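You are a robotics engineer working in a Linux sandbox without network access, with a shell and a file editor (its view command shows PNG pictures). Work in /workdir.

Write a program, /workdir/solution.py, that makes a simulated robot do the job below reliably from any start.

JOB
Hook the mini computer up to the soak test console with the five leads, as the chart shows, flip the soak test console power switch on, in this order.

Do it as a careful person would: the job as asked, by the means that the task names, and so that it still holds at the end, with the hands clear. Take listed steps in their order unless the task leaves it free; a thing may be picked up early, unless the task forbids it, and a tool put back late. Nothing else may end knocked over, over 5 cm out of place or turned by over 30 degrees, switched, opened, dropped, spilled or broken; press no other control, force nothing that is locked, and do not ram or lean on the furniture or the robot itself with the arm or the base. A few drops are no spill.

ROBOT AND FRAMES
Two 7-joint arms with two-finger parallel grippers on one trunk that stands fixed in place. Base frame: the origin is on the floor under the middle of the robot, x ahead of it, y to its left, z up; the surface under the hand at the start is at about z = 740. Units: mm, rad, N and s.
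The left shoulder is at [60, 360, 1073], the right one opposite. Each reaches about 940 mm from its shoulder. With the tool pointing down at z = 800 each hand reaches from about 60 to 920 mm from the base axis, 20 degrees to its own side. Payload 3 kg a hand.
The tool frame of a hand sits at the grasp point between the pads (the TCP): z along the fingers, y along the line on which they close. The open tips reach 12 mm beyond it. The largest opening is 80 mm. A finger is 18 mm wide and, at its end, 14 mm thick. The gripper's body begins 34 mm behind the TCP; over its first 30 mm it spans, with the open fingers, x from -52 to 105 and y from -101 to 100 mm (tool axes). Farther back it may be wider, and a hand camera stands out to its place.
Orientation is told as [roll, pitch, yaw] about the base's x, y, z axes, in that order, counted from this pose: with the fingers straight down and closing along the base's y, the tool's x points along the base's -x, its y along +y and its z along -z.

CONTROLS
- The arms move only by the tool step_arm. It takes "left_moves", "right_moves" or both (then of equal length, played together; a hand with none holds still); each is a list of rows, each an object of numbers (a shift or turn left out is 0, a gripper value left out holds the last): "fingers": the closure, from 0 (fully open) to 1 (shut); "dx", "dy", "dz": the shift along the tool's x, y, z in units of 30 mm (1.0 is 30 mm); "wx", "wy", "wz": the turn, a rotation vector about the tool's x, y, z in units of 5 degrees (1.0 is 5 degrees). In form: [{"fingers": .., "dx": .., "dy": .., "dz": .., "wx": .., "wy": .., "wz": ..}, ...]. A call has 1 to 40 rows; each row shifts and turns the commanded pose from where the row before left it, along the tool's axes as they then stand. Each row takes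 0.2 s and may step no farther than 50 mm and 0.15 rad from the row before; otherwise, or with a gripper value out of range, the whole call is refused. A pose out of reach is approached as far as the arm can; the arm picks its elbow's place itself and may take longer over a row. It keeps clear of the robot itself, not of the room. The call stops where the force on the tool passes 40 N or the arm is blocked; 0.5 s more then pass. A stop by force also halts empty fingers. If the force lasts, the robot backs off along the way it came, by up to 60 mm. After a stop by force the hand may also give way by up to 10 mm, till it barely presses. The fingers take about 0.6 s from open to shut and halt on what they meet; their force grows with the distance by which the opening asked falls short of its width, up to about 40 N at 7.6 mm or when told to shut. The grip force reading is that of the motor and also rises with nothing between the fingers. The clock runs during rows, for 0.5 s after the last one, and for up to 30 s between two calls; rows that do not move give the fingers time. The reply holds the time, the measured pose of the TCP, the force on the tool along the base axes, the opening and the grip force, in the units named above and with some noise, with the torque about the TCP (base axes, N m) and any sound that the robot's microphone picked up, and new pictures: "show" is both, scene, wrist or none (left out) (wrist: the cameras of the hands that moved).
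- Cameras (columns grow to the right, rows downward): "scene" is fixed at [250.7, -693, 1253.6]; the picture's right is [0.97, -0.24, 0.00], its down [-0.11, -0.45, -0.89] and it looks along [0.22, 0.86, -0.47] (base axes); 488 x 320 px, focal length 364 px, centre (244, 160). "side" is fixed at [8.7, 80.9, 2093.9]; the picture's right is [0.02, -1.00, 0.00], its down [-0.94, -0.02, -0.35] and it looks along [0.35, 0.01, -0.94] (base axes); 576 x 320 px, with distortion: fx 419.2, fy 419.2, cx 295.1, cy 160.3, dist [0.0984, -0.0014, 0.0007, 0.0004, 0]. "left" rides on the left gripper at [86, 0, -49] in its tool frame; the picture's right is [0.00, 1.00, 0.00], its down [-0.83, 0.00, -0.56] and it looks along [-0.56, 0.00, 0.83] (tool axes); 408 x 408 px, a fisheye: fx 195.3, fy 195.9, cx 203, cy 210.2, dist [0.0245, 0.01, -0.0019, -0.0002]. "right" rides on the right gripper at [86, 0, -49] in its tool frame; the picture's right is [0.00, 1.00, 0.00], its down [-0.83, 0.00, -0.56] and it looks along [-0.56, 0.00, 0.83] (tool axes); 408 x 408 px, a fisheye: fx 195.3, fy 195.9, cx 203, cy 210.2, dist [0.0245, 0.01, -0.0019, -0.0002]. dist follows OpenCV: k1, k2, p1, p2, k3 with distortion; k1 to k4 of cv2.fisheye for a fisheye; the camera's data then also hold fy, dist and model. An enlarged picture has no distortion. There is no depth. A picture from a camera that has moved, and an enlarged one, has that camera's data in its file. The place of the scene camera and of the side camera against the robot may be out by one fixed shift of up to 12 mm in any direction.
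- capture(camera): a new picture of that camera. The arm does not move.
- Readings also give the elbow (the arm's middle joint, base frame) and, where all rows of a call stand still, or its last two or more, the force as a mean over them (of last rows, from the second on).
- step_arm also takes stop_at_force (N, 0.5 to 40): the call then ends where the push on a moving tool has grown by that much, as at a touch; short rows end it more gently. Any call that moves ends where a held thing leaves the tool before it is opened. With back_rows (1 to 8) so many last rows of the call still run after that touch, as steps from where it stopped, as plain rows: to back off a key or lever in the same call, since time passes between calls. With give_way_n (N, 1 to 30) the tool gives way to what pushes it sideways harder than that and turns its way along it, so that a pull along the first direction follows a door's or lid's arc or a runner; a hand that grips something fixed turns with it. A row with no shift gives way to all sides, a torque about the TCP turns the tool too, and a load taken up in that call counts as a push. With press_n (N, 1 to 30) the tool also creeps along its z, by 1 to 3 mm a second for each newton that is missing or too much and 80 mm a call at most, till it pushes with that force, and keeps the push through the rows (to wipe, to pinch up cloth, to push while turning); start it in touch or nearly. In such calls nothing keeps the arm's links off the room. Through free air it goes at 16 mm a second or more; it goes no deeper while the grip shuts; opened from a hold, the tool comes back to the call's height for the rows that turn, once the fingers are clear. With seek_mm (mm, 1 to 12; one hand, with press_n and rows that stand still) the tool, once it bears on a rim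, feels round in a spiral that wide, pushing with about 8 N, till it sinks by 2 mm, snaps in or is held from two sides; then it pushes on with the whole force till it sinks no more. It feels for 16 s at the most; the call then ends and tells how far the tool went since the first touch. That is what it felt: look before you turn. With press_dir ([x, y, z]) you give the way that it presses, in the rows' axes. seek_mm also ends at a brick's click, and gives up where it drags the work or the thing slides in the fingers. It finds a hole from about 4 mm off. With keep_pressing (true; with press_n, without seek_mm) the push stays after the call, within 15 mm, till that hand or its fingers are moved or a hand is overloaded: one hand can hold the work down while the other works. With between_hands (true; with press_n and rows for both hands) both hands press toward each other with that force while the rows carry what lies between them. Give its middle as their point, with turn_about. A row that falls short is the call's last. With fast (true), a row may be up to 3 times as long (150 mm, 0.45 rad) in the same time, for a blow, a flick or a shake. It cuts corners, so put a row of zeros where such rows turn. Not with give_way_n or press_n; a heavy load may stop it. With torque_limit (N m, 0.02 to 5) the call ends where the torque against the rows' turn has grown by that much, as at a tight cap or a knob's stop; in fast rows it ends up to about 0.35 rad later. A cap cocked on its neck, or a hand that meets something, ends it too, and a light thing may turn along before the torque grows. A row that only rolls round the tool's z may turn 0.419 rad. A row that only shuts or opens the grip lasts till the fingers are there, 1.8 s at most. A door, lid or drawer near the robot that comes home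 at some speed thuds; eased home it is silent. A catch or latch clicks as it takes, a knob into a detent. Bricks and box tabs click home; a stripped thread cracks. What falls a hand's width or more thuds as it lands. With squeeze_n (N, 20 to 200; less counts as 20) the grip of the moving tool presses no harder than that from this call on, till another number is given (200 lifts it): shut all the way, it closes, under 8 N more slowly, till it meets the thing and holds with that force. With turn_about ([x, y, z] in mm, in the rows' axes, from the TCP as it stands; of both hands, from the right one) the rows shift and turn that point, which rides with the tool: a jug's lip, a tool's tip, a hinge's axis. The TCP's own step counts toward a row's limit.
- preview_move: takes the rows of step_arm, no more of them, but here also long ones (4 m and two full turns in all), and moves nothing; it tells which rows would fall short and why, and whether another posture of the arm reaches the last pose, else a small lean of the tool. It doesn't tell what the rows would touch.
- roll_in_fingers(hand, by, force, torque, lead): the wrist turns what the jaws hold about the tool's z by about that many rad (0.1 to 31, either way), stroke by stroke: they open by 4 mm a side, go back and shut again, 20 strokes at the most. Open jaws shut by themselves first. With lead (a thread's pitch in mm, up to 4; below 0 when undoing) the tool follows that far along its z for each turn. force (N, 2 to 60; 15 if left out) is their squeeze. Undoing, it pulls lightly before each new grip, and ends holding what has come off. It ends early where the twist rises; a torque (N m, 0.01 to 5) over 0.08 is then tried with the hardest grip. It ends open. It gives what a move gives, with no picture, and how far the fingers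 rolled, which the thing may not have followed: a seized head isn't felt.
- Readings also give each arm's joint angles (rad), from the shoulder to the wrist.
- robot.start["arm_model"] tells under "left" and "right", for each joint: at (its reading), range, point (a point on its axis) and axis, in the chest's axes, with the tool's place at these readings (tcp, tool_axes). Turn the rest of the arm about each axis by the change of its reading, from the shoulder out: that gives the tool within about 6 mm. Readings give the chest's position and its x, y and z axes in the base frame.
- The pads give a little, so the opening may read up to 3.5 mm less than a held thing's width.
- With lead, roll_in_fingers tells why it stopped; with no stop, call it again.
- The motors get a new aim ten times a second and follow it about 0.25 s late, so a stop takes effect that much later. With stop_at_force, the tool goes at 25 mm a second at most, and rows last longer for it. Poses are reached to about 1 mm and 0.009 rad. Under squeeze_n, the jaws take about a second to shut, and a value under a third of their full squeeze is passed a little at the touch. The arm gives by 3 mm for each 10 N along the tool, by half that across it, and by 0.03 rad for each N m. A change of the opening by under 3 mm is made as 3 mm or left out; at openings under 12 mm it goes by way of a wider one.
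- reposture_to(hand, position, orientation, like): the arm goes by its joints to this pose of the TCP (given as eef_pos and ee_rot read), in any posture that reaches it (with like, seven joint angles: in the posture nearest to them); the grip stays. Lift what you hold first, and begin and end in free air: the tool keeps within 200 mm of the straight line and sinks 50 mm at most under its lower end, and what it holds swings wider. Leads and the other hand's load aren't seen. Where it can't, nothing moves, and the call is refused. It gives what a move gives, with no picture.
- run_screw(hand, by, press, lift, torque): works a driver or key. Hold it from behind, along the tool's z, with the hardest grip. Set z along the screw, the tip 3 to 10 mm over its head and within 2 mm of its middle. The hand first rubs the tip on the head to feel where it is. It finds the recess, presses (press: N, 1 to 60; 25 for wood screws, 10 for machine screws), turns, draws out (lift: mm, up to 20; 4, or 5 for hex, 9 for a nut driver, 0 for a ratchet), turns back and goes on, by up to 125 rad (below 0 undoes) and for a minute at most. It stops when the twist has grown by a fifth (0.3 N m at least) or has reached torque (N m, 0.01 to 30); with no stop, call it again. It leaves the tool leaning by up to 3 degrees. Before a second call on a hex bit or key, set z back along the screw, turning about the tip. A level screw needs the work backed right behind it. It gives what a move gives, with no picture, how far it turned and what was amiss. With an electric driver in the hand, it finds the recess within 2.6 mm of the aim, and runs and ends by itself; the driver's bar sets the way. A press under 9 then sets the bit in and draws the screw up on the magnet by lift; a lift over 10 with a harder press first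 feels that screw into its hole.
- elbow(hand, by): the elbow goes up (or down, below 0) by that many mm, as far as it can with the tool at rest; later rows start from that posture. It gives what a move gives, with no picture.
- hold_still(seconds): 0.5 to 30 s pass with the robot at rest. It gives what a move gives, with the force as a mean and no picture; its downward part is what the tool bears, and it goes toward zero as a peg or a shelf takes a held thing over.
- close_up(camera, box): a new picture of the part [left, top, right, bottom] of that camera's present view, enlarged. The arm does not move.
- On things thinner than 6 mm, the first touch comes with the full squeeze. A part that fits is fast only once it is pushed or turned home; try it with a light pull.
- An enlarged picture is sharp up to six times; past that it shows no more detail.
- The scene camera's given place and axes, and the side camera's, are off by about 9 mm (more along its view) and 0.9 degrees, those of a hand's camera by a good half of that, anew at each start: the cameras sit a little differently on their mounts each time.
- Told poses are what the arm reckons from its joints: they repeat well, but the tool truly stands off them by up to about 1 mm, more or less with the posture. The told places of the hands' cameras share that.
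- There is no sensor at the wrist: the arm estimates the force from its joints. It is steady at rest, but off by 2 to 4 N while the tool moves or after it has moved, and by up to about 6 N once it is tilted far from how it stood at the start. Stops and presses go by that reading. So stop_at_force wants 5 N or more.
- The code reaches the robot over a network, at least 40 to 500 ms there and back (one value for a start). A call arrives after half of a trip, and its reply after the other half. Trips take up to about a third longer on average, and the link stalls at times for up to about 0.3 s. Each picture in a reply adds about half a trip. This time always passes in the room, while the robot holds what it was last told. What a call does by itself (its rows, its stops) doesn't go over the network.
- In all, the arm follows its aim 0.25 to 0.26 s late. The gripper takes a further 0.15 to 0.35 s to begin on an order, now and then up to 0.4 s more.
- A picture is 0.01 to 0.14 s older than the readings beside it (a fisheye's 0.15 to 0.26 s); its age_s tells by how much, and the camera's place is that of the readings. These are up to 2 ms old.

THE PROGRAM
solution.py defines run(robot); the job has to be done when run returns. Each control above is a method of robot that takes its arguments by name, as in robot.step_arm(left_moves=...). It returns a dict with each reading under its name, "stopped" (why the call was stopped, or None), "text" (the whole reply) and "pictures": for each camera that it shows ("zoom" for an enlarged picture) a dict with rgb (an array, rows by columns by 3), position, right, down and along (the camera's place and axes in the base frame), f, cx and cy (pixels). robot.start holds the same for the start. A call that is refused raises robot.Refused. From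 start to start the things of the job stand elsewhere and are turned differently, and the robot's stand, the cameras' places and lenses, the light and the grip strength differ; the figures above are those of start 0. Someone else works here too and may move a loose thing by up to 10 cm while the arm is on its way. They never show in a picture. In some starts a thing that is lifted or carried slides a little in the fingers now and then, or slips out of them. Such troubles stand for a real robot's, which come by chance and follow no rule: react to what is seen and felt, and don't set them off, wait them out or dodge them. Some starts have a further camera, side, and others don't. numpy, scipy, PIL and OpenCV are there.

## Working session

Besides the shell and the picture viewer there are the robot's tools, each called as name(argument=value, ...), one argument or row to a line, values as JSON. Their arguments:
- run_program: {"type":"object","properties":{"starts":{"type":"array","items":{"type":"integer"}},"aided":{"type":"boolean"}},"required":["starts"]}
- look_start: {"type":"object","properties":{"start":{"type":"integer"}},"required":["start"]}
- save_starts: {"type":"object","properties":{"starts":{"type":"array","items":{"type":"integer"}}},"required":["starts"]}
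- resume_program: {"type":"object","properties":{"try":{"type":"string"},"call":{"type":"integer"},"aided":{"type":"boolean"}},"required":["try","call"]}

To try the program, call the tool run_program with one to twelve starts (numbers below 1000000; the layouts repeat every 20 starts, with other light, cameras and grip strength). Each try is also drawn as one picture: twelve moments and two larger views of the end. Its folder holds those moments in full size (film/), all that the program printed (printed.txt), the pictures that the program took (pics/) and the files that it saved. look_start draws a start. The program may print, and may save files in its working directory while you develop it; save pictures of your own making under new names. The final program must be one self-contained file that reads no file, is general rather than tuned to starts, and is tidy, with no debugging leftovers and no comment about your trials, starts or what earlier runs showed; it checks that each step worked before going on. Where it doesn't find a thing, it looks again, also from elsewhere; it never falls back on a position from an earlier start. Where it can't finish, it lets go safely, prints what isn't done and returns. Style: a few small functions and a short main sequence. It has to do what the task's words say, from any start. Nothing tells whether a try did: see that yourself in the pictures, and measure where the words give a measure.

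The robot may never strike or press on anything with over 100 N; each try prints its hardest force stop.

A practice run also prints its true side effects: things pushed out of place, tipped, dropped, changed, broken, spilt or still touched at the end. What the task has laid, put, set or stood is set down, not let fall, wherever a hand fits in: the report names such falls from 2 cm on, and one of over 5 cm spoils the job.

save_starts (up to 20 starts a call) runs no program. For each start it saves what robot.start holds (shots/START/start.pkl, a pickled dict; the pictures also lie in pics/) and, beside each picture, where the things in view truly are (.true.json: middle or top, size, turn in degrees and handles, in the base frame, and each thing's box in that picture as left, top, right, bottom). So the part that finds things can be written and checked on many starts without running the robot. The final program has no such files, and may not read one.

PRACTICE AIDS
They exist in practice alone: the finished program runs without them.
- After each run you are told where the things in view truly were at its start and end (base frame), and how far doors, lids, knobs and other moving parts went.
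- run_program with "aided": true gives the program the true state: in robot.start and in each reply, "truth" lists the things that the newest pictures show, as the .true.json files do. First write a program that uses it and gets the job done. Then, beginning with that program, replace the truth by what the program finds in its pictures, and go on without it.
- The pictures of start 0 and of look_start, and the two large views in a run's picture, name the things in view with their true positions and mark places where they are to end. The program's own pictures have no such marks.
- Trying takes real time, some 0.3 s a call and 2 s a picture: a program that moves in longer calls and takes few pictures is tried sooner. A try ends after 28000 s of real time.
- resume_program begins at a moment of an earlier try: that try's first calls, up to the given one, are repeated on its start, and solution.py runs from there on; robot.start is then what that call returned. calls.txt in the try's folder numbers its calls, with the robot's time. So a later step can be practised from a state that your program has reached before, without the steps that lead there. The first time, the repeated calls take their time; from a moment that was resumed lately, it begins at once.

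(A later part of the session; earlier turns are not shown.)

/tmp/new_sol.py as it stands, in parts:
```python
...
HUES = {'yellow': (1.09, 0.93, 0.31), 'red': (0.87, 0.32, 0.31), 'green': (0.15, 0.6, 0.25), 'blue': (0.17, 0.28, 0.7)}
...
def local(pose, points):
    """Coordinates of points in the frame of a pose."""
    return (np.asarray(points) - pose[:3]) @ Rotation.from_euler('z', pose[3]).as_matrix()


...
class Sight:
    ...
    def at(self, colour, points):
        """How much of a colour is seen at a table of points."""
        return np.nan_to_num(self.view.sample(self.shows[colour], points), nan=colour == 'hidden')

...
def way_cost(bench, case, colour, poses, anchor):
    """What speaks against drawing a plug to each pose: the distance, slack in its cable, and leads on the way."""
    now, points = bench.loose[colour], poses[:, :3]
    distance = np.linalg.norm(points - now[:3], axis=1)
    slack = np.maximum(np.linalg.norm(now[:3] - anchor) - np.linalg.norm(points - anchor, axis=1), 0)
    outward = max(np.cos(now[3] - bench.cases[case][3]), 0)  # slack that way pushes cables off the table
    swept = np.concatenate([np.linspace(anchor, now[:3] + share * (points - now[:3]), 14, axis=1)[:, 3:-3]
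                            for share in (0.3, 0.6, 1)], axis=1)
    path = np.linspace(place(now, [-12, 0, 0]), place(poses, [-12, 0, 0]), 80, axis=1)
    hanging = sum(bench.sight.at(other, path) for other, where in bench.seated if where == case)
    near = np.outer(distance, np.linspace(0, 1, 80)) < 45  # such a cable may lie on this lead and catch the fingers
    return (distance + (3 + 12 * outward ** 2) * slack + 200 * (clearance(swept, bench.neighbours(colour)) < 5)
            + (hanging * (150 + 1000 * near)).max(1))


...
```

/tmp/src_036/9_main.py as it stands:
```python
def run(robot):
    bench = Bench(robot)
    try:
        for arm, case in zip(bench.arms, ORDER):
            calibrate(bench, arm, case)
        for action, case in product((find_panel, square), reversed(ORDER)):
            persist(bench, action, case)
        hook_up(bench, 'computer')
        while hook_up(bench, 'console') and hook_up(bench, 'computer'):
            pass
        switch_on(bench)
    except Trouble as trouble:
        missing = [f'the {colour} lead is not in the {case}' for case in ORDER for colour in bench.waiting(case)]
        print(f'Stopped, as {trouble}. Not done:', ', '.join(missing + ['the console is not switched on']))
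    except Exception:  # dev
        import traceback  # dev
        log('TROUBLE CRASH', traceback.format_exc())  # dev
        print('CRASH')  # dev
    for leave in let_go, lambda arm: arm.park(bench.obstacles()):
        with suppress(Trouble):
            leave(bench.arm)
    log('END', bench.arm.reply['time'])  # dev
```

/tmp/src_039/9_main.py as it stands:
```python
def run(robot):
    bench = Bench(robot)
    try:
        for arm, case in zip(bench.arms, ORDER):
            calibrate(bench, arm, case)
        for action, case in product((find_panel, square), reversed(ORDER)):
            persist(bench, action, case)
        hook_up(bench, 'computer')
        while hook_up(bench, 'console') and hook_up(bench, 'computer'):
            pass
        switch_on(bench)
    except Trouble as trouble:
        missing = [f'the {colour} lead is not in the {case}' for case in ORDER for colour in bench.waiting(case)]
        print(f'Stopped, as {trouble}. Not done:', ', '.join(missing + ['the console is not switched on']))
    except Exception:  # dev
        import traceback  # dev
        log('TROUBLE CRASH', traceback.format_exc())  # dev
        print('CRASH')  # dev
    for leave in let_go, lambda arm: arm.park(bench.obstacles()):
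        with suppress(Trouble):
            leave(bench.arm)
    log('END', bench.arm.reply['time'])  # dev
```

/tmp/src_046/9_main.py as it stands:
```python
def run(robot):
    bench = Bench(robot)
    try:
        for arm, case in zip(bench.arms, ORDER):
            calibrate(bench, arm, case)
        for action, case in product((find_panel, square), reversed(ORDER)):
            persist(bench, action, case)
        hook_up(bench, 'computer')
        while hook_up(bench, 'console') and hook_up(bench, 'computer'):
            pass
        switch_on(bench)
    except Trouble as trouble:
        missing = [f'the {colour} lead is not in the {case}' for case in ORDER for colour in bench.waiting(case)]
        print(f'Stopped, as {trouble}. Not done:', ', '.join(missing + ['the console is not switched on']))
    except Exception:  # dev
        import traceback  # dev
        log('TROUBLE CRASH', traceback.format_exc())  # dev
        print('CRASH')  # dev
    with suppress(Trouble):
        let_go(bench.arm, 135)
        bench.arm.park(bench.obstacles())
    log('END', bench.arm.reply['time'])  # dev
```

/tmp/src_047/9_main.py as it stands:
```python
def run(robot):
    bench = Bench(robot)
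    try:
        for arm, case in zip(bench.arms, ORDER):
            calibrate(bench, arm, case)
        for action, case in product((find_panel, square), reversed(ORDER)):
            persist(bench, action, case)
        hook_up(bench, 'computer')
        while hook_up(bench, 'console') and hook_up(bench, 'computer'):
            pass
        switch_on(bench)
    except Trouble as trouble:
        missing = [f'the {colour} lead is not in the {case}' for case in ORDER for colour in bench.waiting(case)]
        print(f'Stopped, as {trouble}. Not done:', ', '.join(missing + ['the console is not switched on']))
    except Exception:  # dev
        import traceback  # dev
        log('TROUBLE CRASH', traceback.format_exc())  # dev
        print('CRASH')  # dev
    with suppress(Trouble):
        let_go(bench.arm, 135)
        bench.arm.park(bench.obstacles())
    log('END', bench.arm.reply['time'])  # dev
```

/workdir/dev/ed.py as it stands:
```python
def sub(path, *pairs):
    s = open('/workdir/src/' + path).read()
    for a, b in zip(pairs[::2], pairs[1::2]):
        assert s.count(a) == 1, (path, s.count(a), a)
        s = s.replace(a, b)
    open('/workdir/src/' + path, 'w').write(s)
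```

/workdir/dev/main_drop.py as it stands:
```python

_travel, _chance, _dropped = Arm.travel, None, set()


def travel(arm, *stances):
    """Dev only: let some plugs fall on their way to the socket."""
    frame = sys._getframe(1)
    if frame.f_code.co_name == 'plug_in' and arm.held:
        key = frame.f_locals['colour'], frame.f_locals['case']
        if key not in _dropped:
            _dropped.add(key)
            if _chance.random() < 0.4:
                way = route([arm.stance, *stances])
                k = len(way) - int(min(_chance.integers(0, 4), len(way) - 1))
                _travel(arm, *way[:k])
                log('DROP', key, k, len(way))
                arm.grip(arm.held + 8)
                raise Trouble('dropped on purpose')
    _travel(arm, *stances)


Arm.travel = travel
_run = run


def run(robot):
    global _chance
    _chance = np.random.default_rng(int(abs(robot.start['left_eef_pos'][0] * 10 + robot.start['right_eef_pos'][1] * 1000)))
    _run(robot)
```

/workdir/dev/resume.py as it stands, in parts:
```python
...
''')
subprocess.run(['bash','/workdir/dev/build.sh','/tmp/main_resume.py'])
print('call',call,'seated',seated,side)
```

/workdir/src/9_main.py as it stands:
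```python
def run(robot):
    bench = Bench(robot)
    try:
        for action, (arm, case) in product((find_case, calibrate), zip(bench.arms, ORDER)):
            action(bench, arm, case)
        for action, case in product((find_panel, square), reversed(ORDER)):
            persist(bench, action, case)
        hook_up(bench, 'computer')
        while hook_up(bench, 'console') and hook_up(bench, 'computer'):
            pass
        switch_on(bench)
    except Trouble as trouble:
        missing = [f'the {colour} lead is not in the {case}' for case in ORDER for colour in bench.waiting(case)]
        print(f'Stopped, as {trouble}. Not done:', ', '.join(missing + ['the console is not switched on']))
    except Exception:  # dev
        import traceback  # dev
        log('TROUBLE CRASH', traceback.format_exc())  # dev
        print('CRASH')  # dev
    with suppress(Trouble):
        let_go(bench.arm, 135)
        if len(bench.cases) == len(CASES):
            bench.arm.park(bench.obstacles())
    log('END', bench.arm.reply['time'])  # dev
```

View /workdir/v/a.png

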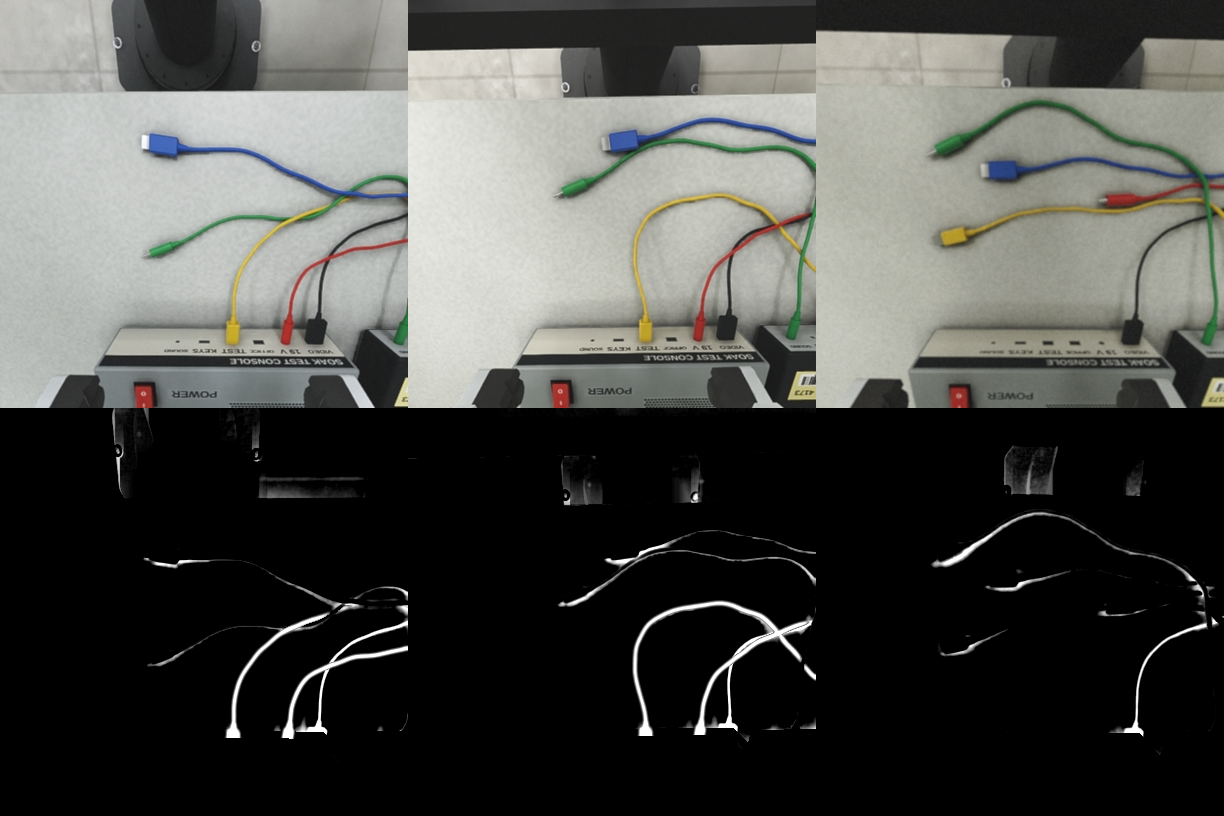

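```bash
cd /workdir; cat > /tmp/e.py <<'E'
import sys; sys.path.insert(0,'/workdir/dev')
from ed import sub
sub('6_plan.py', '''    hanging = sum(bench.sight.at(other, path) for other, where in bench.seated if where == case)
''', '''    hanging = sum(bench.sight.at(other, path) for other in HUES if (other, case) in bench.seated)
    hanging = hanging * (local(bench.cases[case], path)[..., 0] > -160)
''')
E
python /tmp/e.py; bash dev/build.sh; cp solution.py /tmp/new_sol.py; OMP_NUM_THREADS=1 OPENBLAS_NUM_THREADS=1 python dev/t_spots.py 047_start14[0138] 047_start156 2>&1 | sed 's/047_start//' | tr -s ' ' | cut -c1-150
sed -i 's/_travel, _chance, _dropped = Arm.travel/_travel, _chance, _dropped = Arm.lead/; s/^Arm.travel = travel/Arm.lead = travel/' dev/main_drop.py
```

```text
92 steps; 3 differ
140 pic 20 move green computer now [ -39.7 -193.3 -0.5] old [ -52.4 -140. 0.2] new [ -52.4 -116. 0.3]
141 pic 99 stage green console now [-99.3 -57.7 -0.6] old [-160. -92. -1.3] new [-90. -44. -0.9]
156 pic 20 move green computer now [-23.1 -90.7 0.2] old [ -55. -108. 0.5] new [-105. 28. 1.2]
```

```bash
cd /workdir; cat src/9_main.py > /tmp/m.py; cat >> /tmp/m.py <<'E'

_run = run


def run(robot):
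    _run(robot)
    for k in range(3):
        robot.step_arm(right_moves=[{'dy': -1.0, 'dx': 0.5}] * 4, left_moves=[{'dy': 1.0, 'dx': 0.5}] * 4)
        robot.hold_still(seconds=10)
        for cam in 'right', 'scene':
            a = robot.capture(camera=cam)['pictures'][cam]['rgb']
            print(k, cam, a.mean(), a.max())
E
bash dev/build.sh /tmp/m.py
```

```text
(no output)
```

run_program(
  starts=[149],
  aided=true,
)

```text
start 149: the program ran to its end; ended at 46 s after 21 calls; force stops 0; side effects: none; picture: runs/049_start149/film.png
truly, at the start (base frame, mm): red power lead middle [363.0, 46.0, 742.0]; red power plug middle [362.0, 283.0, 746.0], turned 0.0 degrees; red power plug middle [364.0, -192.0, 746.0], turned -180.0 degrees; black video lead middle [538.0, 137.0, 742.0]; black video plug middle [538.0, 375.0, 745.0], turned 0.0 degrees; black video plug middle [538.0, -101.0, 745.0], turned -180.0 degrees; blue usb lead middle [478.0, 188.0, 742.0]; blue usb plug middle [486.0, 426.0, 745.0], turned -2.0 degrees; blue usb plug middle [470.0, -49.0, 745.0], turned 178.0 degrees; yellow network lead middle [492.0, -2.0, 742.0]; yellow network plug middle [484.0, 236.0, 746.0], turned 2.0 degrees; yellow network plug middle [500.0, -241.0, 746.0], turned -178.0 degrees; green sound lead middle [419.0, 37.0, 742.0]; green sound plug middle [440.0, 275.0, 745.0], turned -5.0 degrees; green sound plug middle [398.0, -201.0, 745.0], turned 175.0 degrees; soak test console power switch middle [602.0, -126.0, 839.0], turned to -0.0 degrees (shut 0.0, open 26.0)
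truly, at the end (base frame, mm): red power lead middle [363.0, 46.0, 742.0]; red power plug middle [362.0, 283.0, 746.0], turned 0.0 degrees; red power plug middle [364.0, -192.0, 746.0], turned -180.0 degrees; black video lead middle [538.0, 137.0, 742.0]; black video plug middle [538.0, 375.0, 745.0], turned 0.0 degrees; black video plug middle [538.0, -101.0, 745.0], turned -180.0 degrees; blue usb lead middle [478.0, 188.0, 742.0]; blue usb plug middle [486.0, 426.0, 745.0], turned -2.0 degrees; blue usb plug middle [470.0, -49.0, 745.0], turned 178.0 degrees; yellow network lead middle [492.0, -2.0, 742.0]; yellow network plug middle [484.0, 236.0, 746.0], turned 2.0 degrees; yellow network plug middle [500.0, -241.0, 746.0], turned -178.0 degrees; green sound lead middle [419.0, 37.0, 742.0]; green sound plug middle [440.0, 275.0, 745.0], turned -5.0 degrees; green sound plug middle [398.0, -201.0, 745.0], turned 175.0 degrees; soak test console power switch middle [602.0, -126.0, 839.0], turned to -0.0 degrees (shut 0.0, open 26.0)
truly, parts that move: soak test console power switch turns from 0 (shut) to 26 (open) degrees: -0 at the start, -0 to -0 on the way, -0 at the end
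Stopped, as the computer is not seen. Not done: the green lead is not in the computer, the yellow lead is not in the computer, the blue lead is not in the computer, the black lead is not in the computer, the red lead is not in the computer, the black lead is not in the console, the red lead is not in the console, the yellow lead is not in the console, the blue lead is not in the console, the green lead is not in the console, the console is not switched on
0 right 20.62960960528002 27
0 scene 17.970120389344263 28
1 right 19.199190215301808 26
1 scene 17.973177083333333 28
2 right 18.991537709855184 26
2 scene 17.97477800546448 28
```

```bash
cd /workdir; cat src/9_main.py dev/main_drop.py > /tmp/m.py; bash dev/build.sh /tmp/m.py
```

```text
(no output)
```

run_program(
  starts=[141,154,157,158,159,162,164,165,167,170,172,173],
  aided=true,
)

```text
start 141: the program ran to its end; ended at 1319 s after 882 calls; force stops 5, the hardest at 45 N; side effects: none; picture: runs/050_start141/film.png
truly, at the start (base frame, mm): red power lead middle [384.0, 24.0, 742.0]; red power plug middle [430.0, 257.0, 746.0], turned -11.0 degrees; red power plug middle [338.0, -210.0, 746.0], turned 169.0 degrees; black video lead middle [477.0, 165.0, 742.0]; black video plug middle [488.0, 403.0, 745.0], turned -2.0 degrees; black video plug middle [467.0, -74.0, 745.0], turned 178.0 degrees; blue usb lead middle [329.0, 202.0, 742.0]; blue usb plug middle [345.0, 439.0, 745.0], turned -4.0 degrees; blue usb plug middle [314.0, -35.0, 745.0], turned 176.0 degrees; yellow network lead middle [442.0, 87.0, 742.0]; yellow network plug middle [438.0, 325.0, 746.0], turned 1.0 degrees; yellow network plug middle [447.0, -152.0, 746.0], turned -179.0 degrees;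 green sound lead middle [373.0, 170.0, 742.0]; green sound plug middle [386.0, 409.0, 745.0], turned -3.0 degrees; green sound plug middle [354.0, -68.0, 745.0], turned 173.0 degrees; soak test console power switch middle [566.0, -127.0, 839.0], turned to -0.0 degrees (shut 0.0, open 26.0)
truly, at the end (base frame, mm): red power lead middle [437.0, 202.0, 761.0]; red power plug middle [534.0, 361.0, 781.0], turned -89.0 degrees; red power plug middle [534.0, 46.0, 782.0], turned -90.0 degrees; black video lead middle [425.0, 209.0, 756.0]; black video plug middle [532.0, 327.0, 781.0], turned -90.0 degrees; black video plug middle [532.0, 82.0, 781.0], turned -90.0 degrees; blue usb lead middle [436.0, 96.0, 767.0]; blue usb plug middle [533.0, 257.0, 782.0], turned -90.0 degrees; blue usb plug middle [533.0, -57.0, 782.0], turned -91.0 degrees; yellow network lead middle [425.0, 100.0, 757.0]; yellow network plug middle [536.0, 224.0, 782.0], turned -89.0 degrees; yellow network plug middle [536.0, -22.0, 782.0], turned -90.0 degrees; green sound lead middle [428.0, 45.0, 760.0]; green sound plug middle [537.0, 165.0, 782.0], turned -90.0 degrees; green sound plug middle [537.0, -91.0, 782.0], turned -90.0 degrees; soak test console power switch middle [585.0, -123.0, 839.0], turned to 26.0 degrees (shut 0.0, open 26.0)
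truly, parts that move: soak test console power switch turns from 0 (shut) to 26 (open) degrees: -0 at the start, -0 to 26 on the way, 26 at the end

start 154: the program ran to its end; ended at 1729 s after 943 calls; force stops 2, the hardest at 41 N; side effects: none; picture: runs/050_start154/film.png
truly, at the start (base frame, mm): red power lead middle [468.0, 234.0, 742.0]; red power plug middle [469.0, 472.0, 746.0], turned 0.0 degrees; red power plug middle [467.0, -4.0, 746.0], turned 180.0 degrees; black video lead middle [529.0, 214.0, 742.0]; black video plug middle [516.0, 452.0, 745.0], turned 3.0 degrees; black video plug middle [541.0, -24.0, 745.0], turned -177.0 degrees; blue usb lead middle [385.0, 75.0, 742.0]; blue usb plug middle [381.0, 313.0, 745.0], turned 1.0 degrees; blue usb plug middle [389.0, -162.0, 745.0], turned -179.0 degrees; yellow network lead middle [446.0, 77.0, 742.0]; yellow network plug middle [443.0, 315.0, 746.0], turned 1.0 degrees; yellow network plug middle [449.0, -162.0, 746.0], turned -179.0 degrees; green sound lead middle [414.0, 253.0, 743.0]; green sound plug middle [438.0, 490.0, 745.0], turned -6.0 degrees; green sound plug middle [387.0, 16.0, 746.0], turned 172.0 degrees; soak test console power switch middle [627.0, -67.0, 839.0], turned to -0.0 degrees (shut 0.0, open 26.0)
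truly, at the end (base frame, mm): red power lead middle [500.0, 272.0, 758.0]; red power plug middle [584.0, 448.0, 782.0], turned -89.0 degrees; red power plug middle [584.0, 101.0, 782.0], turned -90.0 degrees; black video lead middle [477.0, 272.0, 757.0]; black video plug middle [582.0, 414.0, 781.0], turned -89.0 degrees; black video plug middle [582.0, 137.0, 781.0], turned -89.0 degrees; blue usb lead middle [495.0, 167.0, 766.0]; blue usb plug middle [583.0, 342.0, 782.0], turned -86.0 degrees; blue usb plug middle [583.0, -2.0, 782.0], turned -91.0 degrees; yellow network lead middle [480.0, 167.0, 758.0]; yellow network plug middle [586.0, 310.0, 782.0], turned -88.0 degrees; yellow network plug middle [586.0, 33.0, 782.0], turned -90.0 degrees; green sound lead middle [486.0, 116.0, 762.0]; green sound plug middle [587.0, 252.0, 782.0], turned -90.0 degrees; green sound plug middle [586.0, -36.0, 782.0], turned -90.0 degrees; soak test console power switch middle [635.0, -68.0, 839.0], turned to 26.0 degrees (shut 0.0, open 26.0)
truly, parts that move: soak test console power switch turns from 0 (shut) to 26 (open) degrees: -0 at the start, -0 to 26 on the way, 26 at the end

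start 157: the program ran to its end; ended at 1821 s after 1248 calls; force stops 6, the hardest at 44 N; side effects: none; picture: runs/050_start157/film.png
truly, at the start (base frame, mm): red power lead middle [399.0, -15.0, 744.0]; red power plug middle [332.0, 210.0, 746.0], turned 7.0 degrees; red power plug middle [439.0, -242.0, 746.0], turned 174.0 degrees; black video lead middle [401.0, 22.0, 743.0]; black video plug middle [436.0, 255.0, 745.0], turned -9.0 degrees; black video plug middle [369.0, -212.0, 745.0], turned 174.0 degrees; blue usb lead middle [270.0, -4.0, 742.0]; blue usb plug middle [280.0, 233.0, 745.0], turned -2.0 degrees; blue usb plug middle [260.0, -241.0, 745.0], turned 178.0 degrees; yellow network lead middle [369.0, -46.0, 743.0]; yellow network plug middle [405.0, 187.0, 747.0], turned -7.0 degrees; yellow network plug middle [338.0, -281.0, 746.0], turned 171.0 degrees; green sound lead middle [357.0, 187.0, 742.0]; green sound plug middle [388.0, 424.0, 745.0], turned -7.0 degrees; green sound plug middle [328.0, -51.0, 745.0], turned 173.0 degrees; soak test console power switch middle [525.0, -167.0, 839.0], turned to -0.0 degrees (shut 0.0, open 26.0)
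truly, at the end (base frame, mm): red power lead middle [383.0, 160.0, 762.0]; red power plug middle [484.0, 319.0, 782.0], turned -90.0 degrees; red power plug middle [483.0, 8.0, 782.0], turned -91.0 degrees; black video lead middle [378.0, 151.0, 758.0]; black video plug middle [482.0, 286.0, 782.0], turned -90.0 degrees; black video plug middle [481.0, 42.0, 781.0], turned -85.0 degrees; blue usb lead middle [385.0, 61.0, 762.0]; blue usb plug middle [482.0, 214.0, 782.0], turned -86.0 degrees; blue usb plug middle [483.0, -95.0, 782.0], turned -90.0 degrees; yellow network lead middle [379.0, 48.0, 759.0]; yellow network plug middle [486.0, 182.0, 782.0], turned -89.0 degrees; yellow network plug middle [486.0, -60.0, 782.0], turned -90.0 degrees; green sound lead middle [387.0, 28.0, 763.0]; green sound plug middle [486.0, 124.0, 782.0], turned -90.0 degrees; green sound plug middle [487.0, -129.0, 782.0], turned -90.0 degrees; soak test console power switch middle [535.0, -161.0, 839.0], turned to 26.0 degrees (shut 0.0, open 26.0)
truly, parts that move: soak test console power switch turns from 0 (shut) to 26 (open) degrees: -0 at the start, -0 to 26 on the way, 26 at the end

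start 158: the program ran to its end; ended at 1869 s after 1162 calls; force stops 3, the hardest at 44 N; side effects: none; picture: runs/050_start158/film.png
truly, at the start (base frame, mm): red power lead middle [407.0, 61.0, 743.0]; red power plug middle [351.0, 287.0, 753.0], turned 26.0 degrees; red power plug middle [423.0, -176.0, 746.0], turned -177.0 degrees; black video lead middle [489.0, 155.0, 742.0]; black video plug middle [496.0, 393.0, 745.0], turned -2.0 degrees; black video plug middle [481.0, -84.0, 745.0], turned 177.0 degrees; blue usb lead middle [332.0, 83.0, 742.0]; blue usb plug middle [345.0, 320.0, 745.0], turned -3.0 degrees; blue usb plug middle [320.0, -154.0, 745.0], turned 177.0 degrees; yellow network lead middle [461.0, 63.0, 742.0]; yellow network plug middle [465.0, 301.0, 746.0], turned -2.0 degrees; yellow network plug middle [460.0, -176.0, 746.0], turned 179.0 degrees; green sound lead middle [391.0, 215.0, 742.0]; green sound plug middle [432.0, 450.0, 745.0], turned -10.0 degrees; green sound plug middle [350.0, -21.0, 745.0], turned 170.0 degrees; soak test console power switch middle [573.0, -120.0, 839.0], turned to -0.0 degrees (shut 0.0, open 26.0)
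truly, at the end (base frame, mm): red power lead middle [435.0, 210.0, 765.0]; red power plug middle [534.0, 370.0, 782.0], turned -89.0 degrees; red power plug middle [534.0, 57.0, 782.0], turned -90.0 degrees; black video lead middle [422.0, 210.0, 757.0]; black video plug middle [532.0, 337.0, 782.0], turned -90.0 degrees; black video plug middle [532.0, 93.0, 781.0], turned -90.0 degrees; blue usb lead middle [436.0, 108.0, 766.0]; blue usb plug middle [533.0, 267.0, 782.0], turned -90.0 degrees; blue usb plug middle [533.0, -46.0, 782.0], turned -90.0 degrees; yellow network lead middle [426.0, 102.0, 760.0]; yellow network plug middle [536.0, 234.0, 782.0], turned -90.0 degrees; yellow network plug middle [536.0, -11.0, 782.0], turned -90.0 degrees; green sound lead middle [428.0, 57.0, 759.0]; green sound plug middle [537.0, 175.0, 782.0], turned -90.0 degrees; green sound plug middle [537.0, -80.0, 782.0], turned -90.0 degrees; soak test console power switch middle [585.0, -113.0, 839.0], turned to 26.0 degrees (shut 0.0, open 26.0)
truly, parts that move: soak test console power switch turns from 0 (shut) to 26 (open) degrees: -0 at the start, -0 to 26 on the way, 26 at the end

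start 159: the program ran to its end; ended at 1562 s after 940 calls; force stops 4, the hardest at 44 N; side effects: none; picture: runs/050_start159/film.png
truly, at the start (base frame, mm): red power lead middle [481.0, -64.0, 743.0]; red power plug middle [454.0, 170.0, 746.0], turned 3.0 degrees; red power plug middle [506.0, -298.0, 746.0], turned -175.0 degrees; black video lead middle [536.0, 124.0, 742.0]; black video plug middle [553.0, 361.0, 745.0], turned -4.0 degrees; black video plug middle [519.0, -114.0, 745.0], turned 175.0 degrees; blue usb lead middle [367.0, 73.0, 742.0]; blue usb plug middle [358.0, 311.0, 745.0], turned 2.0 degrees; blue usb plug middle [377.0, -164.0, 745.0], turned -178.0 degrees; yellow network lead middle [500.0, 35.0, 743.0]; yellow network plug middle [492.0, 274.0, 746.0], turned 0.0 degrees; yellow network plug middle [521.0, -201.0, 747.0], turned -168.0 degrees; green sound lead middle [410.0, -10.0, 742.0]; green sound plug middle [409.0, 229.0, 745.0], turned 0.0 degrees; green sound plug middle [411.0, -249.0, 745.0], turned -180.0 degrees; soak test console power switch middle [613.0, -153.0, 839.0], turned to -0.0 degrees (shut 0.0, open 26.0)
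truly, at the end (base frame, mm): red power lead middle [490.0, 162.0, 763.0]; red power plug middle [584.0, 336.0, 782.0], turned -89.0 degrees; red power plug middle [583.0, 10.0, 782.0], turned -90.0 degrees; black video lead middle [475.0, 177.0, 755.0]; black video plug middle [582.0, 302.0, 781.0], turned -89.0 degrees; black video plug middle [582.0, 46.0, 781.0], turned -90.0 degrees; blue usb lead middle [489.0, 68.0, 766.0]; blue usb plug middle [583.0, 232.0, 782.0], turned -90.0 degrees; blue usb plug middle [583.0, -92.0, 782.0], turned -92.0 degrees; yellow network lead middle [485.0, 90.0, 759.0]; yellow network plug middle [586.0, 200.0, 782.0], turned -91.0 degrees; yellow network plug middle [586.0, -58.0, 782.0], turned -91.0 degrees; green sound lead middle [478.0, 5.0, 760.0]; green sound plug middle [587.0, 140.0, 782.0], turned -90.0 degrees; green sound plug middle [587.0, -127.0, 782.0], turned -90.0 degrees; soak test console power switch middle [635.0, -159.0, 839.0], turned to 26.0 degrees (shut 0.0, open 26.0)
truly, parts that move: soak test console power switch turns from 0 (shut) to 26 (open) degrees: -0 at the start, -0 to 26 on the way, 26 at the end

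start 162: the program ran to its end; ended at 1779 s after 1191 calls; force stops 6, the hardest at 70 N; side effects: wj blue lead a on the floor; wj blue lead b on the floor; picture: runs/050_start162/film.png
truly, at the start (base frame, mm): red power lead middle [371.0, 54.0, 742.0]; red power plug middle [368.0, 291.0, 746.0], turned 1.0 degrees; red power plug middle [374.0, -184.0, 746.0], turned -179.0 degrees; black video lead middle [434.0, 51.0, 743.0]; black video plug middle [431.0, 288.0, 745.0], turned 0.0 degrees; black video plug middle [461.0, -184.0, 746.0], turned -167.0 degrees; blue usb lead middle [282.0, 12.0, 743.0]; blue usb plug middle [296.0, 248.0, 749.0], turned -5.0 degrees; blue usb plug middle [280.0, -226.0, 745.0], turned 180.0 degrees; yellow network lead middle [424.0, -37.0, 744.0]; yellow network plug middle [404.0, 198.0, 747.0], turned 4.0 degrees; yellow network plug middle [442.0, -272.0, 746.0], turned -175.0 degrees; green sound lead middle [301.0, 146.0, 742.0]; green sound plug middle [297.0, 384.0, 745.0], turned 0.0 degrees; green sound plug middle [302.0, -91.0, 745.0], turned -180.0 degrees; soak test console power switch middle [520.0, -177.0, 839.0], turned to -0.0 degrees (shut 0.0, open 26.0)
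truly, at the end (base frame, mm): red power lead middle [353.0, 54.0, 742.0]; red power plug middle [310.0, 287.0, 746.0], turned 12.0 degrees; red power plug middle [374.0, -183.0, 746.0], turned -179.0 degrees; black video lead middle [410.0, 120.0, 743.0]; black video plug middle [361.0, 354.0, 745.0], turned 15.0 degrees; black video plug middle [448.0, -114.0, 746.0], turned -164.0 degrees; blue usb lead middle [188.0, -369.0, 11.0]; blue usb plug middle [83.0, -580.0, 8.0], turned 133.0 degrees; blue usb plug middle [245.0, -139.0, 8.0], turned -64.0 degrees; yellow network lead middle [415.0, 2.0, 750.0]; yellow network plug middle [486.0, 170.0, 783.0], turned -90.0 degrees; yellow network plug middle [444.0, -226.0, 746.0], turned -176.0 degrees; green sound lead middle [307.0, 88.0, 752.0]; green sound plug middle [487.0, 111.0, 782.0], turned -90.0 degrees; green sound plug middle [297.0, -70.0, 746.0], turned -139.0 degrees; soak test console power switch middle [533.0, -173.0, 839.0], turned to -0.0 degrees (shut 0.0, open 26.0)
truly, parts that move: soak test console power switch turns from 0 (shut) to 26 (open) degrees: -0 at the start, -0 to -0 on the way, -0 at the end
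Stopped, as no way is found to plug the blue lead into the computer. Not done: the blue lead is not in the computer, the black lead is not in the computer, the red lead is not in the computer, the black lead is not in the console, the red lead is not in the console, the yellow lead is not in the console, the blue lead is not in the console, the green lead is not in the console, the console is not switched on

start 164: the program ran to its end; ended at 1739 s after 973 calls; force stops 3, the hardest at 43 N; side effects: none; picture: runs/050_start164/film.png
truly, at the start (base frame, mm): red power lead middle [570.0, 122.0, 742.0]; red power plug middle [566.0, 357.0, 746.0], turned 2.0 degrees; red power plug middle [579.0, -114.0, 746.0], turned -173.0 degrees; black video lead middle [606.0, 219.0, 742.0]; black video plug middle [596.0, 453.0, 745.0], turned -1.0 degrees; black video plug middle [615.0, -16.0, 745.0], turned -179.0 degrees; blue usb lead middle [432.0, 105.0, 742.0]; blue usb plug middle [413.0, 342.0, 745.0], turned 4.0 degrees; blue usb plug middle [450.0, -131.0, 745.0], turned -176.0 degrees; yellow network lead middle [548.0, 184.0, 742.0]; yellow network plug middle [551.0, 423.0, 746.0], turned 0.0 degrees; yellow network plug middle [549.0, -55.0, 746.0], turned 180.0 degrees; green sound lead middle [462.0, 223.0, 742.0]; green sound plug middle [464.0, 462.0, 745.0], turned 0.0 degrees; green sound plug middle [461.0, -15.0, 745.0], turned 180.0 degrees; soak test console power switch middle [662.0, -68.0, 839.0], turned to -0.0 degrees (shut 0.0, open 26.0)
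truly, at the end (base frame, mm): red power lead middle [543.0, 257.0, 757.0]; red power plug middle [634.0, 427.0, 782.0], turned -89.0 degrees; red power plug middle [633.0, 97.0, 782.0], turned -91.0 degrees; black video lead middle [523.0, 260.0, 756.0]; black video plug middle [632.0, 393.0, 781.0], turned -89.0 degrees; black video plug middle [632.0, 132.0, 781.0], turned -90.0 degrees; blue usb lead middle [541.0, 153.0, 766.0]; blue usb plug middle [633.0, 322.0, 782.0], turned -89.0 degrees; blue usb plug middle [633.0, -7.0, 782.0], turned -90.0 degrees; yellow network lead middle [540.0, 178.0, 758.0]; yellow network plug middle [636.0, 290.0, 782.0], turned -91.0 degrees; yellow network plug middle [636.0, 28.0, 782.0], turned -90.0 degrees; green sound lead middle [530.0, 99.0, 759.0]; green sound plug middle [637.0, 231.0, 782.0], turned -90.0 degrees; green sound plug middle [637.0, -41.0, 782.0], turned -90.0 degrees; soak test console power switch middle [685.0, -73.0, 839.0], turned to 26.0 degrees (shut 0.0, open 26.0)
truly, parts that move: soak test console power switch turns from 0 (shut) to 26 (open) degrees: -0 at the start, -0 to 26 on the way, 26 at the end

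start 165: the program ran to its end; ended at 1362 s after 927 calls; force stops 7, the hardest at 45 N; side effects: none; picture: runs/050_start165/film.png
truly, at the start (base frame, mm): red power lead middle [482.0, 64.0, 742.0]; red power plug middle [487.0, 301.0, 746.0], turned -1.0 degrees; red power plug middle [477.0, -174.0, 746.0], turned 179.0 degrees; black video lead middle [516.0, 127.0, 744.0]; black video plug middle [538.0, 363.0, 745.0], turned -1.0 degrees; black video plug middle [449.0, -100.0, 746.0], turned 150.0 degrees; blue usb lead middle [368.0, 88.0, 742.0]; blue usb plug middle [369.0, 325.0, 745.0], turned 0.0 degrees; blue usb plug middle [367.0, -150.0, 745.0], turned 180.0 degrees; yellow network lead middle [506.0, -7.0, 744.0]; yellow network plug middle [519.0, 220.0, 746.0], turned -22.0 degrees; yellow network plug middle [542.0, -238.0, 746.0], turned -178.0 degrees; green sound lead middle [411.0, 86.0, 742.0]; green sound plug middle [412.0, 325.0, 745.0], turned 0.0 degrees; green sound plug middle [409.0, -153.0, 745.0], turned 180.0 degrees; soak test console power switch middle [620.0, -162.0, 839.0], turned to -0.0 degrees (shut 0.0, open 26.0)
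truly, at the end (base frame, mm): red power lead middle [491.0, 165.0, 759.0]; red power plug middle [584.0, 335.0, 782.0], turned -89.0 degrees; red power plug middle [583.0, 3.0, 782.0], turned -92.0 degrees; black video lead middle [478.0, 168.0, 757.0]; black video plug middle [582.0, 301.0, 781.0], turned -90.0 degrees; black video plug middle [582.0, 38.0, 782.0], turned -90.0 degrees; blue usb lead middle [492.0, 61.0, 766.0]; blue usb plug middle [583.0, 231.0, 782.0], turned -90.0 degrees; blue usb plug middle [583.0, -101.0, 782.0], turned -91.0 degrees; yellow network lead middle [484.0, 38.0, 757.0]; yellow network plug middle [586.0, 198.0, 782.0], turned -89.0 degrees; yellow network plug middle [586.0, -66.0, 782.0], turned -90.0 degrees; green sound lead middle [480.0, 6.0, 760.0]; green sound plug middle [586.0, 139.0, 782.0], turned -90.0 degrees; green sound plug middle [587.0, -135.0, 782.0], turned -90.0 degrees; soak test console power switch middle [635.0, -167.0, 839.0], turned to 26.0 degrees (shut 0.0, open 26.0)
truly, parts that move: soak test console power switch turns from 0 (shut) to 26 (open) degrees: -0 at the start, -0 to 26 on the way, 26 at the end

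start 167: the program ran to its end; ended at 2136 s after 1261 calls; force stops 11, the hardest at 45 N; side effects: none; picture: runs/050_start167/film.png
truly, at the start (base frame, mm): red power lead middle [382.0, 174.0, 743.0]; red power plug middle [394.0, 409.0, 746.0], turned -7.0 degrees; red power plug middle [368.0, -62.0, 746.0], turned 178.0 degrees; black video lead middle [431.0, 169.0, 743.0]; black video plug middle [440.0, 405.0, 745.0], turned -3.0 degrees; black video plug middle [416.0, -66.0, 745.0], turned 177.0 degrees; blue usb lead middle [270.0, 135.0, 742.0]; blue usb plug middle [282.0, 372.0, 745.0], turned -3.0 degrees; blue usb plug middle [258.0, -103.0, 745.0], turned 177.0 degrees; yellow network lead middle [450.0, 76.0, 743.0]; yellow network plug middle [462.0, 308.0, 746.0], turned -14.0 degrees; yellow network plug middle [483.0, -158.0, 747.0], turned -172.0 degrees; green sound lead middle [393.0, 267.0, 743.0]; green sound plug middle [425.0, 502.0, 745.0], turned -4.0 degrees; green sound plug middle [385.0, 34.0, 746.0], turned -168.0 degrees; soak test console power switch middle [504.0, -59.0, 839.0], turned to -0.0 degrees (shut 0.0, open 26.0)
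truly, at the end (base frame, mm): red power lead middle [390.0, 246.0, 756.0]; red power plug middle [484.0, 415.0, 782.0], turned -89.0 degrees; red power plug middle [484.0, 106.0, 782.0], turned -90.0 degrees; black video lead middle [372.0, 253.0, 758.0]; black video plug middle [482.0, 381.0, 781.0], turned -90.0 degrees; black video plug middle [482.0, 142.0, 782.0], turned -89.0 degrees; blue usb lead middle [363.0, 170.0, 755.0]; blue usb plug middle [483.0, 311.0, 782.0], turned -90.0 degrees; blue usb plug middle [439.0, -13.0, 745.0], turned -123.0 degrees; yellow network lead middle [386.0, 159.0, 756.0]; yellow network plug middle [486.0, 278.0, 782.0], turned -90.0 degrees; yellow network plug middle [486.0, 38.0, 782.0], turned -90.0 degrees; green sound lead middle [367.0, 137.0, 752.0]; green sound plug middle [487.0, 219.0, 782.0], turned -90.0 degrees; green sound plug middle [341.0, -63.0, 746.0], turned 163.0 degrees; soak test console power switch middle [533.0, -63.0, 839.0], turned to -0.0 degrees (shut 0.0, open 26.0)
truly, parts that move: soak test console power switch turns from 0 (shut) to 26 (open) degrees: -0 at the start, -0 to -0 on the way, -0 at the end
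Stopped, as dropped on purpose. Not done: the blue lead is not in the console, the green lead is not in the console, the console is not switched on

start 170: the program ran to its end; ended at 1747 s after 905 calls; force stops 7, the hardest at 45 N; side effects: none; picture: runs/050_start170/film.png
truly, at the start (base frame, mm): red power lead middle [358.0, 123.0, 745.0]; red power plug middle [349.0, 358.0, 746.0], turned 1.0 degrees; red power plug middle [393.0, -110.0, 747.0], turned -163.0 degrees; black video lead middle [437.0, 174.0, 742.0]; black video plug middle [438.0, 413.0, 745.0], turned 0.0 degrees; black video plug middle [436.0, -64.0, 745.0], turned 180.0 degrees; blue usb lead middle [288.0, 33.0, 742.0]; blue usb plug middle [272.0, 270.0, 745.0], turned 4.0 degrees; blue usb plug middle [303.0, -204.0, 745.0], turned -176.0 degrees; yellow network lead middle [377.0, 25.0, 743.0]; yellow network plug middle [390.0, 259.0, 746.0], turned 1.0 degrees; yellow network plug middle [366.0, -212.0, 746.0], turned 179.0 degrees; green sound lead middle [350.0, 181.0, 743.0]; green sound plug middle [398.0, 411.0, 745.0], turned -8.0 degrees; green sound plug middle [315.0, -49.0, 745.0], turned -179.0 degrees; soak test console power switch middle [505.0, -116.0, 839.0], turned to -0.0 degrees (shut 0.0, open 26.0)
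truly, at the end (base frame, mm): red power lead middle [399.0, 191.0, 766.0]; red power plug middle [483.0, 377.0, 782.0], turned -88.0 degrees; red power plug middle [483.0, 44.0, 782.0], turned -86.0 degrees; black video lead middle [376.0, 213.0, 756.0]; black video plug middle [482.0, 344.0, 781.0], turned -90.0 degrees; black video plug middle [482.0, 80.0, 781.0], turned -90.0 degrees; blue usb lead middle [391.0, 109.0, 764.0]; blue usb plug middle [482.0, 273.0, 782.0], turned -88.0 degrees; blue usb plug middle [483.0, -59.0, 782.0], turned -90.0 degrees; yellow network lead middle [405.0, 88.0, 759.0]; yellow network plug middle [485.0, 240.0, 782.0], turned -90.0 degrees; yellow network plug middle [486.0, -24.0, 782.0], turned -89.0 degrees; green sound lead middle [393.0, 75.0, 768.0]; green sound plug middle [486.0, 182.0, 782.0], turned -90.0 degrees; green sound plug middle [487.0, -93.0, 782.0], turned -91.0 degrees; soak test console power switch middle [535.0, -125.0, 839.0], turned to 26.0 degrees (shut 0.0, open 26.0)
truly, parts that move: soak test console power switch turns from 0 (shut) to 26 (open) degrees: -0 at the start, -0 to 26 on the way, 26 at the end

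start 172: the program ran to its end; ended at 2011 s after 1136 calls; force stops 3, the hardest at 42 N; side effects: none; picture: runs/050_start172/film.png
truly, at the start (base frame, mm): red power lead middle [304.0, 106.0, 742.0]; red power plug middle [357.0, 335.0, 746.0], turned -14.0 degrees; red power plug middle [261.0, -127.0, 746.0], turned 169.0 degrees; black video lead middle [380.0, 166.0, 744.0]; black video plug middle [420.0, 399.0, 745.0], turned -10.0 degrees; black video plug middle [323.0, -64.0, 748.0], turned 162.0 degrees; blue usb lead middle [291.0, 217.0, 744.0]; blue usb plug middle [333.0, 446.0, 745.0], turned -14.0 degrees; blue usb plug middle [306.0, -10.0, 746.0], turned -157.0 degrees; yellow network lead middle [414.0, 69.0, 743.0]; yellow network plug middle [395.0, 306.0, 747.0], turned 7.0 degrees; yellow network plug middle [431.0, -169.0, 746.0], turned -176.0 degrees; green sound lead middle [312.0, 93.0, 744.0]; green sound plug middle [288.0, 326.0, 746.0], turned -6.0 degrees; green sound plug middle [350.0, -139.0, 745.0], turned -175.0 degrees; soak test console power switch middle [527.0, -70.0, 839.0], turned to -0.0 degrees (shut 0.0, open 26.0)
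truly, at the end (base frame, mm): red power lead middle [393.0, 255.0, 768.0]; red power plug middle [483.0, 437.0, 782.0], turned -88.0 degrees; red power plug middle [484.0, 99.0, 782.0], turned -92.0 degrees; black video lead middle [376.0, 270.0, 757.0]; black video plug middle [482.0, 404.0, 781.0], turned -89.0 degrees; black video plug middle [482.0, 135.0, 781.0], turned -90.0 degrees; blue usb lead middle [396.0, 168.0, 765.0]; blue usb plug middle [483.0, 334.0, 782.0], turned -89.0 degrees; blue usb plug middle [483.0, -4.0, 782.0], turned -91.0 degrees; yellow network lead middle [389.0, 181.0, 757.0]; yellow network plug middle [486.0, 301.0, 782.0], turned -90.0 degrees; yellow network plug middle [486.0, 31.0, 782.0], turned -90.0 degrees; green sound lead middle [382.0, 89.0, 760.0]; green sound plug middle [487.0, 242.0, 782.0], turned -90.0 degrees; green sound plug middle [487.0, -38.0, 782.0], turned -90.0 degrees; soak test console power switch middle [535.0, -70.0, 839.0], turned to 26.0 degrees (shut 0.0, open 26.0)
truly, parts that move: soak test console power switch turns from 0 (shut) to 26 (open) degrees: -0 at the start, -0 to 26 on the way, 26 at the end

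start 173: the program ran to its end; ended at 1386 s after 948 calls; force stops 1, the hardest at 40 N; side effects: none; picture: runs/050_start173/film.png
truly, at the start (base frame, mm): red power lead middle [395.0, -48.0, 743.0]; red power plug middle [361.0, 185.0, 746.0], turned 9.0 degrees; red power plug middle [444.0, -279.0, 746.0], turned -166.0 degrees; black video lead middle [412.0, 53.0, 742.0]; black video plug middle [396.0, 289.0, 745.0], turned 4.0 degrees; black video plug middle [468.0, -174.0, 745.0], turned -154.0 degrees; blue usb lead middle [296.0, 43.0, 742.0]; blue usb plug middle [257.0, 269.0, 745.0], turned 5.0 degrees; blue usb plug middle [323.0, -184.0, 745.0], turned 170.0 degrees; yellow network lead middle [390.0, -70.0, 743.0]; yellow network plug middle [389.0, 168.0, 747.0], turned 0.0 degrees; yellow network plug middle [397.0, -310.0, 746.0], turned 180.0 degrees; green sound lead middle [292.0, -51.0, 743.0]; green sound plug middle [311.0, 186.0, 745.0], turned -6.0 degrees; green sound plug middle [272.0, -287.0, 745.0], turned 175.0 degrees; soak test console power switch middle [520.0, -231.0, 839.0], turned to -0.0 degrees (shut 0.0, open 26.0)
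truly, at the end (base frame, mm): red power lead middle [392.0, 103.0, 764.0]; red power plug middle [484.0, 272.0, 782.0], turned -89.0 degrees; red power plug middle [483.0, -62.0, 782.0], turned -91.0 degrees; black video lead middle [375.0, 101.0, 756.0]; black video plug middle [482.0, 238.0, 781.0], turned -90.0 degrees; black video plug middle [482.0, -26.0, 781.0], turned -90.0 degrees; blue usb lead middle [393.0, -1.0, 766.0]; blue usb plug middle [483.0, 168.0, 782.0], turned -89.0 degrees; blue usb plug middle [483.0, -166.0, 782.0], turned -90.0 degrees; yellow network lead middle [378.0, -1.0, 757.0]; yellow network plug middle [486.0, 135.0, 782.0], turned -89.0 degrees; yellow network plug middle [486.0, -131.0, 782.0], turned -90.0 degrees; green sound lead middle [380.0, -62.0, 760.0]; green sound plug middle [487.0, 76.0, 782.0], turned -90.0 degrees; green sound plug middle [487.0, -200.0, 782.0], turned -90.0 degrees; soak test console power switch middle [535.0, -231.0, 839.0], turned to 26.0 degrees (shut 0.0, open 26.0)
truly, parts that move: soak test console power switch turns from 0 (shut) to 26 (open) degrees: -0 at the start, -0 to 26 on the way, 26 at the end
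```

```bash
cd /workdir; python dev/sm.py 050 0 2>&1 | cut -c1-420
```

```text
050_start141 Mbla Sgre Pgre Mred Pyel Sblu Pblu Pbla Sred ! Mbla Pbla Pred ! Mred ! Rred Pred |Myel Mbla Pbla Sred Pred ! Mred Pred Syel Pyel ! Pyel Mgre Sblu Pblu Sgre Pgre sw sw END 1318.6 
050_start154 Mbla Sgre Pgre ! Mgre Pgre Syel Pyel Sblu Pblu ! Sblu Pblu Pbla Sred Pred ! Mred Pred |Mred Rbla Pbla Sred Pred ! Mred Pred Syel Pyel ! Pyel Mgre Sblu Pblu Sgre Pgre sw sw END 1729.3 
050_start157 Myel Mred Rbla Pgre ! Rgre Mbla Mgre ! Mgre Sgre Mgre Rgre Sgre Pgre Syel Pyel ! Myel ! Ryel ! Myel Syel Pyel Sblu Pblu Pbla Sred Pred |Mred Sbla ! Myel Mbla Pbla Mgre Sred Pred Syel Pyel Mgre Sblu Pblu Sgre Pgre ! Rgre Mgre Sgre Pgre sw sw END 1821.4 
050_start158 Ryel Mbla Sgre Pgre Pyel ~ ! Pyel ! Syel Myel Pyel ! Syel Pyel ~ Oyel ~ Mred Sblu Pblu Pbla ! Mbla Pbla Sred Pred |Myel Mred Rbla Sbla Pbla ! Mbla Pbla Sred Pred ! Mred Sred Pred Syel Pyel ! Syel Pyel Mgre Sblu Pblu Sgre Pgre sw sw END 1868.5 
050_start159 Mbla Mred Sgre Pgre Pyel Sblu Pblu ! Mblu Sblu Pblu Pbla ! Pbla Sred ! Pred ! Sred Pred |Mbla Pbla Sred Pred Mred ! Sred Myel Pred ! Mred Sred Myel Pred Syel Pyel Sblu Pblu Sgre Pgre sw sw END 1561.9 
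050_start162 Myel Mbla Mbla Sgre Pgre ! Rgre ! Mgre ! Mgre Pgre Syel Pyel ! Myel Syel Pyel ! ! ! ! Mred ! ! ! ! ! ! Rbla ! ! ! ! ! ! ! ! ! ! ! ! ! ! ! ! ! ! ! ! ! ! ! ! ! ! ! END 1779.3 
050_start164 Myel Mbla Rred Sgre Pgre Pyel Myel Mred Pyel ! Ryel Syel Syel Syel Pyel Sblu Pblu Pbla ! Pbla Sred Pred |Myel Mred Mbla Pbla ~ Sred Pred Myel Syel Pyel ! Ryel ! Ryel Syel Pyel Mgre Sblu Pblu Sgre Pgre sw sw END 1739.1 
050_start165 Myel Mbla Sgre Pgre Syel Pyel Mbla Sblu Pblu Mred Pbla ! Pbla Sred Pred ! Mred Pred |Ryel Sbla ! Pbla Mbla Pbla ! Mbla Pbla Sred Pred Syel Pyel ! Syel Pyel Sblu Pblu Sgre Pgre sw sw END 1362.2 
050_start167 Mred Mbla Ryel ! Ryel Sgre Pgre ! Mgre Pgre Syel ! Pyel Sblu ! Pblu Mblu ! Sblu ! Pblu Mblu ! Vblu Rblu ! Vblu Rblu ! Vblu Rblu ! Vblu Rblu ! Vblu Rblu ! Vblu Rblu ! Vblu Rblu ! Vblu Rblu ! Vblu Rblu ! Vblu Rblu ! Vblu Rblu ! Vblu Rblu ! Vblu Rblu ! Vblu Rblu ! Vblu Rblu ! Vblu Rblu ! Vblu Rblu ! Vblu Rblu ! Vblu Rblu ! Vblu Rblu ! Vblu Rblu ! Vblu Rblu ! Vblu Rblu Sblu Pblu Pbla Sred Pred ! Mred Pred Mr
050_start170 ! Mgre Mbla Pgre Syel Pyel Sblu Pblu Pbla Sred Pred |Mgre Rbla Sbla ! Pbla Mbla ! Sbla Pbla ! Mbla Pbla Sred Pred Myel Pyel Mgre Mgre Sblu Pblu ! Mblu Sblu Pblu Pgre sw sw END 1746.7 
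050_start172 Myel Mbla Sgre Pgre Syel Pyel ! Mred ! Mred Ryel ! Ryel ! Ryel Syel Pyel Myel ! Syel ! Pyel Myel Syel Pyel Sblu Pblu ! Mblu Pblu Pbla Sred Pred |Sbla ! Pbla ! Myel Mbla Sbla Pbla Sred Pred ! Pred Syel Pyel Sblu Pblu Sgre Pgre ! Sgre Pgre sw sw END 2010.8 
050_start173 Mbla Sgre Pgre Syel Pyel ! Myel Syel Pyel Mred Sblu Pblu ! Sblu Pblu Pbla ! Mbla Pbla Sred Pred |Myel Mred Mbla Pbla Sred Pred ! Mred Pred Syel Pyel Sblu Pblu Sgre Pgre sw sw END 1386.2 
```

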